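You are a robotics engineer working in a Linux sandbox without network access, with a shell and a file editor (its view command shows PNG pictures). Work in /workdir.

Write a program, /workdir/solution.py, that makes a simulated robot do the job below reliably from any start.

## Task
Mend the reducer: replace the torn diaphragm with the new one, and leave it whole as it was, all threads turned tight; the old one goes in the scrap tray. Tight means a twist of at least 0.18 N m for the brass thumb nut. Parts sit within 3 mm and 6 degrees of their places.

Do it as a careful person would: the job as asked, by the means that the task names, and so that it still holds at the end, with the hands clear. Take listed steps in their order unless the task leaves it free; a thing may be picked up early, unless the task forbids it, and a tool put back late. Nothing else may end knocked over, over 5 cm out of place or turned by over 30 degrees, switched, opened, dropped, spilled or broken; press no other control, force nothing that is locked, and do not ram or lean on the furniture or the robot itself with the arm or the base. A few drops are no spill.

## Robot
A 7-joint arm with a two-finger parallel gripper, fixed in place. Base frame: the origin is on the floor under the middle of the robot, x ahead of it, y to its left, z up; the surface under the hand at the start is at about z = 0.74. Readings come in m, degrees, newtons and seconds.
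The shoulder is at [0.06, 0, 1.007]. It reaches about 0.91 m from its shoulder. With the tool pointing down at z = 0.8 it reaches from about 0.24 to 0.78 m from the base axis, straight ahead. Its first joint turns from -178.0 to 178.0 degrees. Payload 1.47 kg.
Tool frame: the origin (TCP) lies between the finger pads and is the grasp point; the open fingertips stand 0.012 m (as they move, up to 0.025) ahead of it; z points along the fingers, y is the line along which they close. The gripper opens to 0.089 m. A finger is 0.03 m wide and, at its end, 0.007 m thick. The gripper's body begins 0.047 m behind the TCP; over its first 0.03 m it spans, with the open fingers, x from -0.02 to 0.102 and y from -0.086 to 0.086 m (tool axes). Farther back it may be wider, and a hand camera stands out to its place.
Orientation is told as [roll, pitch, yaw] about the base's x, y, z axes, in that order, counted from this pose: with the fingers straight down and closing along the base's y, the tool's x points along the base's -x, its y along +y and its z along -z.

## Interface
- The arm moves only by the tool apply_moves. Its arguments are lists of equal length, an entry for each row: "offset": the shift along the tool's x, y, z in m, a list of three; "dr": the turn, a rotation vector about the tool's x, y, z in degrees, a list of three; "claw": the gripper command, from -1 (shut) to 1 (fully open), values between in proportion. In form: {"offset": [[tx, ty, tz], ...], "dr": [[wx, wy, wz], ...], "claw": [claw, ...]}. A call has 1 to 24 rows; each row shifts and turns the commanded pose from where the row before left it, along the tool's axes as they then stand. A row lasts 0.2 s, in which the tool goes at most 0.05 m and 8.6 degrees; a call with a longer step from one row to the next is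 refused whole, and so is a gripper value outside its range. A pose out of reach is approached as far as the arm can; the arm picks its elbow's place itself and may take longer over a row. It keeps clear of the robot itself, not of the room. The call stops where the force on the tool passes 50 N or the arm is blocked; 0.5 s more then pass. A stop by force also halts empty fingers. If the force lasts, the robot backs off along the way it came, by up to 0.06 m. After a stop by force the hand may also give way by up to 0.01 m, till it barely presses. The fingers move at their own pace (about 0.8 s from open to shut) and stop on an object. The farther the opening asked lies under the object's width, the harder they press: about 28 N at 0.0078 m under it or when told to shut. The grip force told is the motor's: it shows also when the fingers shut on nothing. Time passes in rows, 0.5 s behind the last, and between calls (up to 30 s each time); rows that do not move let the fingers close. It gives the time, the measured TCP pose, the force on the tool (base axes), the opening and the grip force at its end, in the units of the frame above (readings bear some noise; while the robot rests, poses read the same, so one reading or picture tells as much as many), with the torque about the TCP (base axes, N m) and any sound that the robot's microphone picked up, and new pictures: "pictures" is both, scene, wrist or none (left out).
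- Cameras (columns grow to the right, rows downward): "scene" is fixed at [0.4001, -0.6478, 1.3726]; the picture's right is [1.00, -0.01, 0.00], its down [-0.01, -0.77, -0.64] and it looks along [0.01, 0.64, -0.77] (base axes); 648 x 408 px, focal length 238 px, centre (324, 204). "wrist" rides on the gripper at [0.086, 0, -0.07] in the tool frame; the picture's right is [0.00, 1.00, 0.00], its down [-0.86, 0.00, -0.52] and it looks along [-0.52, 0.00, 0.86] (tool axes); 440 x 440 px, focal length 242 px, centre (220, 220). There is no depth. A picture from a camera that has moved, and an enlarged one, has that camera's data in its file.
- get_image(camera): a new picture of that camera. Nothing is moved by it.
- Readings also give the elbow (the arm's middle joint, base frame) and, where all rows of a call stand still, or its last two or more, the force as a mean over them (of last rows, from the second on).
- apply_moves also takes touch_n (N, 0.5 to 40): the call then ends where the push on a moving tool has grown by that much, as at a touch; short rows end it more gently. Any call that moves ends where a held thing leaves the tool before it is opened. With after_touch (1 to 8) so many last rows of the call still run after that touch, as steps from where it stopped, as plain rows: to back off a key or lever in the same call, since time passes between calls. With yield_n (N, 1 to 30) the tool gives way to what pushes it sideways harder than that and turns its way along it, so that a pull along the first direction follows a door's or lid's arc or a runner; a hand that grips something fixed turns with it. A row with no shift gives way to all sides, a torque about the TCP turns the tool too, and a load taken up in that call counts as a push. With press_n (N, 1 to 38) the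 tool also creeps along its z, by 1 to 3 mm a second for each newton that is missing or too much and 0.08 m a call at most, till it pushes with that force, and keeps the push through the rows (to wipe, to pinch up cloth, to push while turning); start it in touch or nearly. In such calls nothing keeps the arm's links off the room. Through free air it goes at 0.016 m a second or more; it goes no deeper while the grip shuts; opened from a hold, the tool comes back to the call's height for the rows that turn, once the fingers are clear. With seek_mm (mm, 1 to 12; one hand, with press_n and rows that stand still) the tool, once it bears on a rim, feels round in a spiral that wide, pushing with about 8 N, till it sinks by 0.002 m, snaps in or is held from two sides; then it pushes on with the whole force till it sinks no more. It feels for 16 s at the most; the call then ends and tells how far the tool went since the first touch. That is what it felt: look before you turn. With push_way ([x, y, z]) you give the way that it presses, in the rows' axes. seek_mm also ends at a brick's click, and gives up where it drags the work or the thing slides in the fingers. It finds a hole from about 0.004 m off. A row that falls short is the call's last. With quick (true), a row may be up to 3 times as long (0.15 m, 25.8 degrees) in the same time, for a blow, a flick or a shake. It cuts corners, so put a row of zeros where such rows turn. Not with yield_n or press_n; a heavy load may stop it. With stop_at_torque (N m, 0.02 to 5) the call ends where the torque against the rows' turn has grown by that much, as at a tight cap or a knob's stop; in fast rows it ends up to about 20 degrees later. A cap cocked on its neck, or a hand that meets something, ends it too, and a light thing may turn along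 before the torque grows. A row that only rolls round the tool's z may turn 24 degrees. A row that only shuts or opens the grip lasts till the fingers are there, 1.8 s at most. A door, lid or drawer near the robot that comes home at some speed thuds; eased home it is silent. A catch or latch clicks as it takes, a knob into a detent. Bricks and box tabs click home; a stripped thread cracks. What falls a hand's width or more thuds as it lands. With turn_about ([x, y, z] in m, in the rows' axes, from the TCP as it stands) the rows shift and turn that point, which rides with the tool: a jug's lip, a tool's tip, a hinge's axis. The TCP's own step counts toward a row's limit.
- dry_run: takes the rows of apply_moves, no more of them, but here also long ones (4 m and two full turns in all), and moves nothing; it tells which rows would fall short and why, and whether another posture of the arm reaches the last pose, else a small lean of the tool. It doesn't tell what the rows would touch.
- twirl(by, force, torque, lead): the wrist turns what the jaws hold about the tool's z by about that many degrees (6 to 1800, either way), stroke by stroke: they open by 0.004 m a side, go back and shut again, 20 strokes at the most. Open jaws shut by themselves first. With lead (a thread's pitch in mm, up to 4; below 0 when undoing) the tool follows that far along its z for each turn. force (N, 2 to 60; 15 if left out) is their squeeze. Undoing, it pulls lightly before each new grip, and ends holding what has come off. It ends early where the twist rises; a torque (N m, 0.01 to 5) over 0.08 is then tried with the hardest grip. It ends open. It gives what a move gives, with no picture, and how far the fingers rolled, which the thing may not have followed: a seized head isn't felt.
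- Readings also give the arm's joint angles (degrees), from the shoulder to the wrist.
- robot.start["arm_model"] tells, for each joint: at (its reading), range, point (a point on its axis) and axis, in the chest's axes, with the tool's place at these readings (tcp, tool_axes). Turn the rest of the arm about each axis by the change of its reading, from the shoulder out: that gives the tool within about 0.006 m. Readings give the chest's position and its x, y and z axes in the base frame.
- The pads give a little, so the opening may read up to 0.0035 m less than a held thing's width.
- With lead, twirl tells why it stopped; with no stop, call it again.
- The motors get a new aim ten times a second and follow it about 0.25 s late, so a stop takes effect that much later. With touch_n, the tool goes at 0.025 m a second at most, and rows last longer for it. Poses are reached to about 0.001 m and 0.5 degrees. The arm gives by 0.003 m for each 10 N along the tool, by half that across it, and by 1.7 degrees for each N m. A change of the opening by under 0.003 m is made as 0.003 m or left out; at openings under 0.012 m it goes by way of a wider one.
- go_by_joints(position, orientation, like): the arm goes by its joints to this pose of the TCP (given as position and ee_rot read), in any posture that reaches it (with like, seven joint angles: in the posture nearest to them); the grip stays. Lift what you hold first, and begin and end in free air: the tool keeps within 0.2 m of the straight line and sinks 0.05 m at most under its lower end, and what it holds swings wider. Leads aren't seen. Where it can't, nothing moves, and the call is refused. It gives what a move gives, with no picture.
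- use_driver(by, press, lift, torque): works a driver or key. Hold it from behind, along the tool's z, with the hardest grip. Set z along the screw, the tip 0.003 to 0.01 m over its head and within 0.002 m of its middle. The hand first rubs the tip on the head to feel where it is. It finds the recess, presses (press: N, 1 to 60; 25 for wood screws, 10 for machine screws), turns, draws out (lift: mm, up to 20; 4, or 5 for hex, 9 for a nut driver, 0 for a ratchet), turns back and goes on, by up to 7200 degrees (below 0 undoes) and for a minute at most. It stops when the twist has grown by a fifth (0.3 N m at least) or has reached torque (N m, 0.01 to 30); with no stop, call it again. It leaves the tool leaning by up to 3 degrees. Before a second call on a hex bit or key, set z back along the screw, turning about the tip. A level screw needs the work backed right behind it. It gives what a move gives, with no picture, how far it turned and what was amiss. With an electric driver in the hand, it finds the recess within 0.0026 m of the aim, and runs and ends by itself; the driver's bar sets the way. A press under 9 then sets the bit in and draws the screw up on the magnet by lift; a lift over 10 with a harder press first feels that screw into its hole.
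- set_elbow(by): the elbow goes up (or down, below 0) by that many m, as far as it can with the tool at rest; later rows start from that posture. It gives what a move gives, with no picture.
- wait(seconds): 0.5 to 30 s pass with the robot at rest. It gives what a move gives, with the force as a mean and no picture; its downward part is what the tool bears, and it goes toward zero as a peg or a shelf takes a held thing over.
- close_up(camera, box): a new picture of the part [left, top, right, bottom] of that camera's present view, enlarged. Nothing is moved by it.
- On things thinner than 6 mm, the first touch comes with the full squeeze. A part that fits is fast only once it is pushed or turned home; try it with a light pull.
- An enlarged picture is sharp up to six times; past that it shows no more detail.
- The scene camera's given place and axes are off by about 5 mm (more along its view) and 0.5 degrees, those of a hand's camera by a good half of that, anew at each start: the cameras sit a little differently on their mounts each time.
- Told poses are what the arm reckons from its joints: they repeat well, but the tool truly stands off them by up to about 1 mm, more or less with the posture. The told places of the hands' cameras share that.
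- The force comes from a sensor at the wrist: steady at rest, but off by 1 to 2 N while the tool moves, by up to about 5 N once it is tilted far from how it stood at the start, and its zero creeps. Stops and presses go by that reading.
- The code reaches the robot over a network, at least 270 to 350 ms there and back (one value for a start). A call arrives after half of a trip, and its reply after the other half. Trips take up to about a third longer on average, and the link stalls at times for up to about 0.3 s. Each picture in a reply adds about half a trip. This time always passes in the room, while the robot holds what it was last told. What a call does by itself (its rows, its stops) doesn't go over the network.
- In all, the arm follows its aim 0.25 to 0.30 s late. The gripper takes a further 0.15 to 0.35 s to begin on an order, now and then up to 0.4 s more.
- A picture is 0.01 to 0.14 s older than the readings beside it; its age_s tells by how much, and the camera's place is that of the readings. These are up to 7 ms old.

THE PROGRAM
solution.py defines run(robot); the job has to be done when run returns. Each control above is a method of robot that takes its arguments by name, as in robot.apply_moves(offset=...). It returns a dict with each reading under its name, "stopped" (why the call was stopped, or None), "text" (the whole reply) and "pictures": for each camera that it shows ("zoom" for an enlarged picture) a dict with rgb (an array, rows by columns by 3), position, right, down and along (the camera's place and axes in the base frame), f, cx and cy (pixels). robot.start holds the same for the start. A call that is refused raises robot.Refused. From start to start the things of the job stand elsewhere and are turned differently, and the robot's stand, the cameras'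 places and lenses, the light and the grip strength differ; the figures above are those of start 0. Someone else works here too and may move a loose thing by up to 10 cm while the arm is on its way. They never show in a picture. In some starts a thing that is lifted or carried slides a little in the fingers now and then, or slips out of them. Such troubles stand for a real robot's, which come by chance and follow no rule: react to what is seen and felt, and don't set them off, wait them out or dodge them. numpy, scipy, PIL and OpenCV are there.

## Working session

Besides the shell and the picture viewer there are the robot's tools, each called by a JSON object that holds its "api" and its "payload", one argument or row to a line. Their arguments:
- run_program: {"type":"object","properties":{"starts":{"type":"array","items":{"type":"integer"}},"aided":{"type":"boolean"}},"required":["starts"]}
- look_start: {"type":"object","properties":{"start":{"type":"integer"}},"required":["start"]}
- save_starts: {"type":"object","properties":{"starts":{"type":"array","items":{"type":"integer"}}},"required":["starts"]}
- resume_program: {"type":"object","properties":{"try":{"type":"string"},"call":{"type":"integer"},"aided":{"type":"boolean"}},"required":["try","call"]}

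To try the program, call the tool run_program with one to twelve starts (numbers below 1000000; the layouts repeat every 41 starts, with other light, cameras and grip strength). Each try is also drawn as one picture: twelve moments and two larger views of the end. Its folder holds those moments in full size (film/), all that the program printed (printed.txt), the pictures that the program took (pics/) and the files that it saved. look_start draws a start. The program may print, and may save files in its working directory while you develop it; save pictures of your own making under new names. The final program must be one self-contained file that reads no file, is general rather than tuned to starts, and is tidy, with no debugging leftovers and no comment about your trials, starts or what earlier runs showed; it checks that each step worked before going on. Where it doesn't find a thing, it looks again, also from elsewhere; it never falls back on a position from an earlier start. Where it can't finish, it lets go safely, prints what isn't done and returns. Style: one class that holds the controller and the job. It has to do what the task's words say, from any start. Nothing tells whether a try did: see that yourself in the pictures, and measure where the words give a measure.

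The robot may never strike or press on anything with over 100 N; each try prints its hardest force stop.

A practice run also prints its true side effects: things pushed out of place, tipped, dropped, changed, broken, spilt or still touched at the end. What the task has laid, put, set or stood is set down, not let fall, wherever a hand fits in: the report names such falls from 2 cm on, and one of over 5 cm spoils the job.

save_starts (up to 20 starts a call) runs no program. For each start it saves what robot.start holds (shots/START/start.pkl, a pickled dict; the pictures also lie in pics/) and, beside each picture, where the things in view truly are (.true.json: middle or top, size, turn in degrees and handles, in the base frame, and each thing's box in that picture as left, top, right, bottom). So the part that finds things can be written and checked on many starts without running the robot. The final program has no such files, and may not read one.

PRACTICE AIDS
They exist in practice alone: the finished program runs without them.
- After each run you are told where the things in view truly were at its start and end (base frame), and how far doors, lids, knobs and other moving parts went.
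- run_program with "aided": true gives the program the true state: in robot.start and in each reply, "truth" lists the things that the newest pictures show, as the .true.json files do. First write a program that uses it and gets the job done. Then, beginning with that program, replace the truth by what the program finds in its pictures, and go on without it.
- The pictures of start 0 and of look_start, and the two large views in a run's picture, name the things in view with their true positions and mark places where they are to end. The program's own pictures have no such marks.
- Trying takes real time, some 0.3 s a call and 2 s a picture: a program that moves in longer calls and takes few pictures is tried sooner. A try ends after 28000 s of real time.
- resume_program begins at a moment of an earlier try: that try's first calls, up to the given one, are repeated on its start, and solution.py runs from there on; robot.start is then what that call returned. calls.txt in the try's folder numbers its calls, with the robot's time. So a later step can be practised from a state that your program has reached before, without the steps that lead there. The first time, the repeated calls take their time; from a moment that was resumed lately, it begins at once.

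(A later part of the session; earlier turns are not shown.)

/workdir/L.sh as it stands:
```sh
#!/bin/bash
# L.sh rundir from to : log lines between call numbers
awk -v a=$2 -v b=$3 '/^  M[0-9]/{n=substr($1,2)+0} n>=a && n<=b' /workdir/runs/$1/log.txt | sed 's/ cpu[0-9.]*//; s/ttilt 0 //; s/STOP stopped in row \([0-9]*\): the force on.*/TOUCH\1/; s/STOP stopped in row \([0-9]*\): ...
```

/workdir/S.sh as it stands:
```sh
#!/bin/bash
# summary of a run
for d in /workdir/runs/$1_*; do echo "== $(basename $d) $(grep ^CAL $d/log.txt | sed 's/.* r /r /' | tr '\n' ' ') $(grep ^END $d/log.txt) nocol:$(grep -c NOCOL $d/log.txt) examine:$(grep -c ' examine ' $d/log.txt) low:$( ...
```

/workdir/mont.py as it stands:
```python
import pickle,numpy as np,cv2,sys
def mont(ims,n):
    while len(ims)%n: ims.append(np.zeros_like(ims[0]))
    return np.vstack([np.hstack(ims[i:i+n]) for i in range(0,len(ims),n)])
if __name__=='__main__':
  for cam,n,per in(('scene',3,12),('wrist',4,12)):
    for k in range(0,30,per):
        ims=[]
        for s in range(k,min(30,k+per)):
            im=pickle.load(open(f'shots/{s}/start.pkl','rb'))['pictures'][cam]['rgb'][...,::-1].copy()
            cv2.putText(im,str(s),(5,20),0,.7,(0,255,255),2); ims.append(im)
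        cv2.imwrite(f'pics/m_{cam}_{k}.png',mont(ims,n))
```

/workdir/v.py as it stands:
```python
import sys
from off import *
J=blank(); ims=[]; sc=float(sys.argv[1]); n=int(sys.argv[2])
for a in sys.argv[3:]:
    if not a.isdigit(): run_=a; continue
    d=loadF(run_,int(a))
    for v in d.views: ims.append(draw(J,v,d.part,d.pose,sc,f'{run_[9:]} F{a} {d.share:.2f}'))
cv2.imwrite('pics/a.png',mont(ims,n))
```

{"api": "run_program", "payload": {
  "starts": [18,20,21,23],
  "aided": true
}}

```text
start 18: the program ran to its end; ended at 3786 s after 1533 calls; force stops 0; side effects: none; picture: runs/023_start18/film.png
truly, at the start (base frame, m): diaphragm middle [0.506, 0.409, 0.751], turned 93.0 degrees; reducer cover middle [0.673, 0.2, 0.827], turned -90.0 degrees; brass thumb nut middle [0.72, 0.2, 0.817], turned -90.0 degrees; brass thumb nut middle [0.63, 0.252, 0.817], turned -90.0 degrees; brass thumb nut middle [0.63, 0.148, 0.817], turned -90.0 degrees; torn diaphragm middle [0.673, 0.2, 0.809], turned -90.0 degrees; scrap top [0.712, 0.008, 0.744], turned -87.0 degrees; nozzle set box middle [0.415, -0.44, 0.757], turned 3.0 degrees; brown carton left top flap middle [0.625, -0.455, 0.748], turned to 0.0 degrees (shut 90.0, open 0.0); fuel switch box middle [0.415, -0.54, 0.755], turned -5.0 degrees; carton leaflet middle [0.795, -0.226, 0.873], turned 0.0 degrees
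truly, at the end (base frame, m): diaphragm middle [0.653, 0.211, 0.809], turned 30.0 degrees; spring seat middle [0.564, 0.223, 0.757], turned -131.0 degrees; reducer spring middle [0.545, 0.235, 0.754], turned -122.0 degrees; reducer cover middle [0.478, 0.155, 0.767], turned -90.0 degrees; brass thumb nut middle [0.532, 0.046, 0.752], turned 111.0 degrees; brass thumb nut middle [0.475, 0.28, 0.752], turned -114.0 degrees; brass thumb nut middle [0.46, 0.03, 0.752], turned 126.0 degrees; torn diaphragm middle [0.721, -0.005, 0.755], turned -105.0 degrees; scrap top [0.712, 0.008, 0.744], turned -87.0 degrees; scrap tray middle [0.712, 0.008, 0.757], turned -87.0 degrees; reducer leaflet middle [0.974, 0.278, 0.873], turned -99.0 degrees
truly, parts that move: brown carton left top flap turns from 90 (shut) to 0 (open) degrees: 0 at the start, 0 to 0 on the way, 0 at the end; brown carton back top flap turns from 90 (shut) to 0 (open) degrees: 0 at the start, 0 to 0 on the way, 0 at the end
Trying again: the left thumb nut slipped out of the fingers.
Trying again: the spring seat slipped out of the fingers.
Trying again: the spring seat was not found.
Trying again: the spring seat was not found.
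Trying again: the spring seat was not found.
Trying again: the spring seat was not found.
Stopped: the spring seat was not found. Not done: fit the spring seat, fit the spring, fit the cover, screw on the far thumb nut, screw on the left thumb nut, screw on the right thumb nut, tighten the far thumb nut, tighten the left thumb nut, tighten the right thumb nut.

start 20: the program ran to its end; ended at 810 s after 360 calls; force stops 0; side effects: none; picture: runs/023_start20/film.png
truly, at the start (base frame, m): diaphragm middle [0.79, 0.251, 0.751], turned -42.0 degrees; reducer cover middle [0.723, 0.0, 0.827], turned -90.0 degrees; brass thumb nut middle [0.77, 0.0, 0.817], turned -90.0 degrees; brass thumb nut middle [0.68, 0.052, 0.817], turned -90.0 degrees; brass thumb nut middle [0.68, -0.052, 0.817], turned -90.0 degrees; scrap top [0.704, -0.192, 0.744], turned -84.0 degrees
truly, at the end (base frame, m): diaphragm middle [0.79, 0.251, 0.751], turned -42.0 degrees; spring seat middle [0.71, -0.001, 0.809], turned -90.0 degrees; reducer spring middle [0.709, -0.001, 0.825], turned -92.0 degrees; reducer cover middle [0.55, -0.003, 0.767], turned -89.0 degrees; brass thumb nut middle [0.545, -0.116, 0.752], turned 79.0 degrees; brass thumb nut middle [0.621, 0.18, 0.752], turned -1.0 degrees; brass thumb nut middle [0.55, 0.124, 0.752], turned 149.0 degrees; torn diaphragm middle [0.722, -0.001, 0.809], turned -90.0 degrees; scrap top [0.704, -0.192, 0.744], turned -84.0 degrees; scrap tray middle [0.704, -0.192, 0.757], turned -84.0 degrees; reducer leaflet middle [1.036, -0.018, 0.873], turned -92.0 degrees
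Trying again: the left thumb nut slipped out of the fingers.
Trying again: the left thumb nut slipped out of the fingers.
Trying again: the cover slipped out of the fingers.
Stopped: there is no room to put the cover down. Not done: take off the cover, take off the spring seat, take off the spring, scrap the torn diaphragm, fit the new diaphragm, fit the spring seat, fit the spring, fit the cover, screw on the far thumb nut, screw on the left thumb nut, screw on the right thumb nut, tighten the far thumb nut, tighten the left thumb nut, tighten the right thumb nut.

start 21: the program ran to its end; ended at 697 s after 320 calls; force stops 0; side effects: none; picture: runs/023_start21/film.png
truly, at the start (base frame, m): diaphragm middle [0.707, 0.235, 0.751], turned -169.0 degrees; reducer cover middle [0.673, 0.0, 0.827], turned -90.0 degrees; brass thumb nut middle [0.72, 0.0, 0.817], turned -90.0 degrees; brass thumb nut middle [0.63, 0.052, 0.817], turned -90.0 degrees; brass thumb nut middle [0.63, -0.052, 0.817], turned -90.0 degrees; torn diaphragm middle [0.673, 0.0, 0.809], turned -90.0 degrees; scrap top [0.745, -0.202, 0.744], turned -95.0 degrees
truly, at the end (base frame, m): diaphragm middle [0.707, 0.235, 0.751], turned -169.0 degrees; spring seat middle [0.659, -0.001, 0.809], turned -90.0 degrees; reducer spring middle [0.659, -0.001, 0.825], turned -90.0 degrees; reducer cover middle [0.53, -0.018, 0.767], turned -52.0 degrees; brass thumb nut middle [0.495, 0.115, 0.752], turned 133.0 degrees; brass thumb nut middle [0.5, -0.125, 0.752], turned 116.0 degrees; brass thumb nut middle [0.546, 0.165, 0.752], turned 155.0 degrees; torn diaphragm middle [0.672, 0.0, 0.809], turned -90.0 degrees; scrap top [0.745, -0.202, 0.744], turned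 -95.0 degrees; scrap tray middle [0.745, -0.202, 0.757], turned -95.0 degrees; reducer leaflet middle [0.985, -0.023, 0.873], turned -93.0 degrees; temperature sensor middle [0.64, 0.384, 0.765], turned -90.0 degrees
Trying again: the cover slipped out of the fingers.
Stopped: there is no room to put the cover down. Not done: take off the cover, take off the spring seat, take off the spring, scrap the torn diaphragm, fit the new diaphragm, fit the spring seat, fit the spring, fit the cover, screw on the far thumb nut, screw on the left thumb nut, screw on the right thumb nut, tighten the far thumb nut, tighten the left thumb nut, tighten the right thumb nut.

start 23: the program ran to its end; ended at 1849 s after 818 calls; force stops 0; side effects: none; picture: runs/023_start23/film.png
truly, at the start (base frame, m): diaphragm middle [0.635, 0.263, 0.751], turned -52.0 degrees; reducer cover middle [0.723, 0.05, 0.827], turned -90.0 degrees; brass thumb nut middle [0.77, 0.05, 0.817], turned -90.0 degrees; brass thumb nut middle [0.68, 0.102, 0.817], turned -90.0 degrees; brass thumb nut middle [0.68, -0.002, 0.817], turned -90.0 degrees; torn diaphragm middle [0.723, 0.05, 0.809], turned -90.0 degrees; scrap top [0.706, -0.158, 0.744], turned -84.0 degrees; scrap tray middle [0.706, -0.158, 0.757], turned -84.0 degrees
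truly, at the end (base frame, m): diaphragm middle [0.635, 0.263, 0.751], turned -52.0 degrees; spring seat middle [0.409, -0.04, 0.747], turned -116.0 degrees; reducer spring middle [0.637, -0.057, 0.754], turned 138.0 degrees; reducer cover middle [0.524, 0.045, 0.767], turned -90.0 degrees; brass thumb nut middle [0.469, 0.165, 0.752], turned -112.0 degrees; brass thumb nut middle [0.546, 0.161, 0.752], turned -161.0 degrees; brass thumb nut middle [0.56, -0.14, 0.752], turned 120.0 degrees; torn diaphragm middle [0.722, 0.05, 0.809], turned -90.0 degrees; scrap top [0.706, -0.158, 0.744], turned -84.0 degrees; scrap tray middle [0.706, -0.158, 0.757], turned -84.0 degrees; reducer leaflet middle [1.067, 0.025, 0.873], turned -103.0 degrees; temperature sensor middle [0.69, 0.434, 0.765], turned -90.0 degrees
truly, parts that move: brown carton left top flap turns from 90 (shut) to 0 (open) degrees: 0 at the start, 0 to 0 on the way, 0 at the end; brown carton front top flap turns from 90 (shut) to 0 (open) degrees: 0 at the start, 0 to 0 on the way, 0 at the end
Trying again: the left thumb nut slipped out of the fingers.
Trying again: the left thumb nut slipped out of the fingers.
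Trying again: the spring seat slipped out of the fingers.
Trying again: the spring seat slipped out of the fingers.
Trying again: something is in the way of the spring.
Trying again: something is in the way of the spring.
Trying again: something is in the way of the spring.
Trying again: something is in the way of the spring.
Trying again: something is in the way of the spring.
Stopped: something is in the way of the spring. Not done: take off the spring, scrap the torn diaphragm, fit the new diaphragm, fit the spring seat, fit the spring, fit the cover, screw on the far thumb nut, screw on the left thumb nut, screw on the right thumb nut, tighten the far thumb nut, tighten the left thumb nut, tighten the right thumb nut.
```

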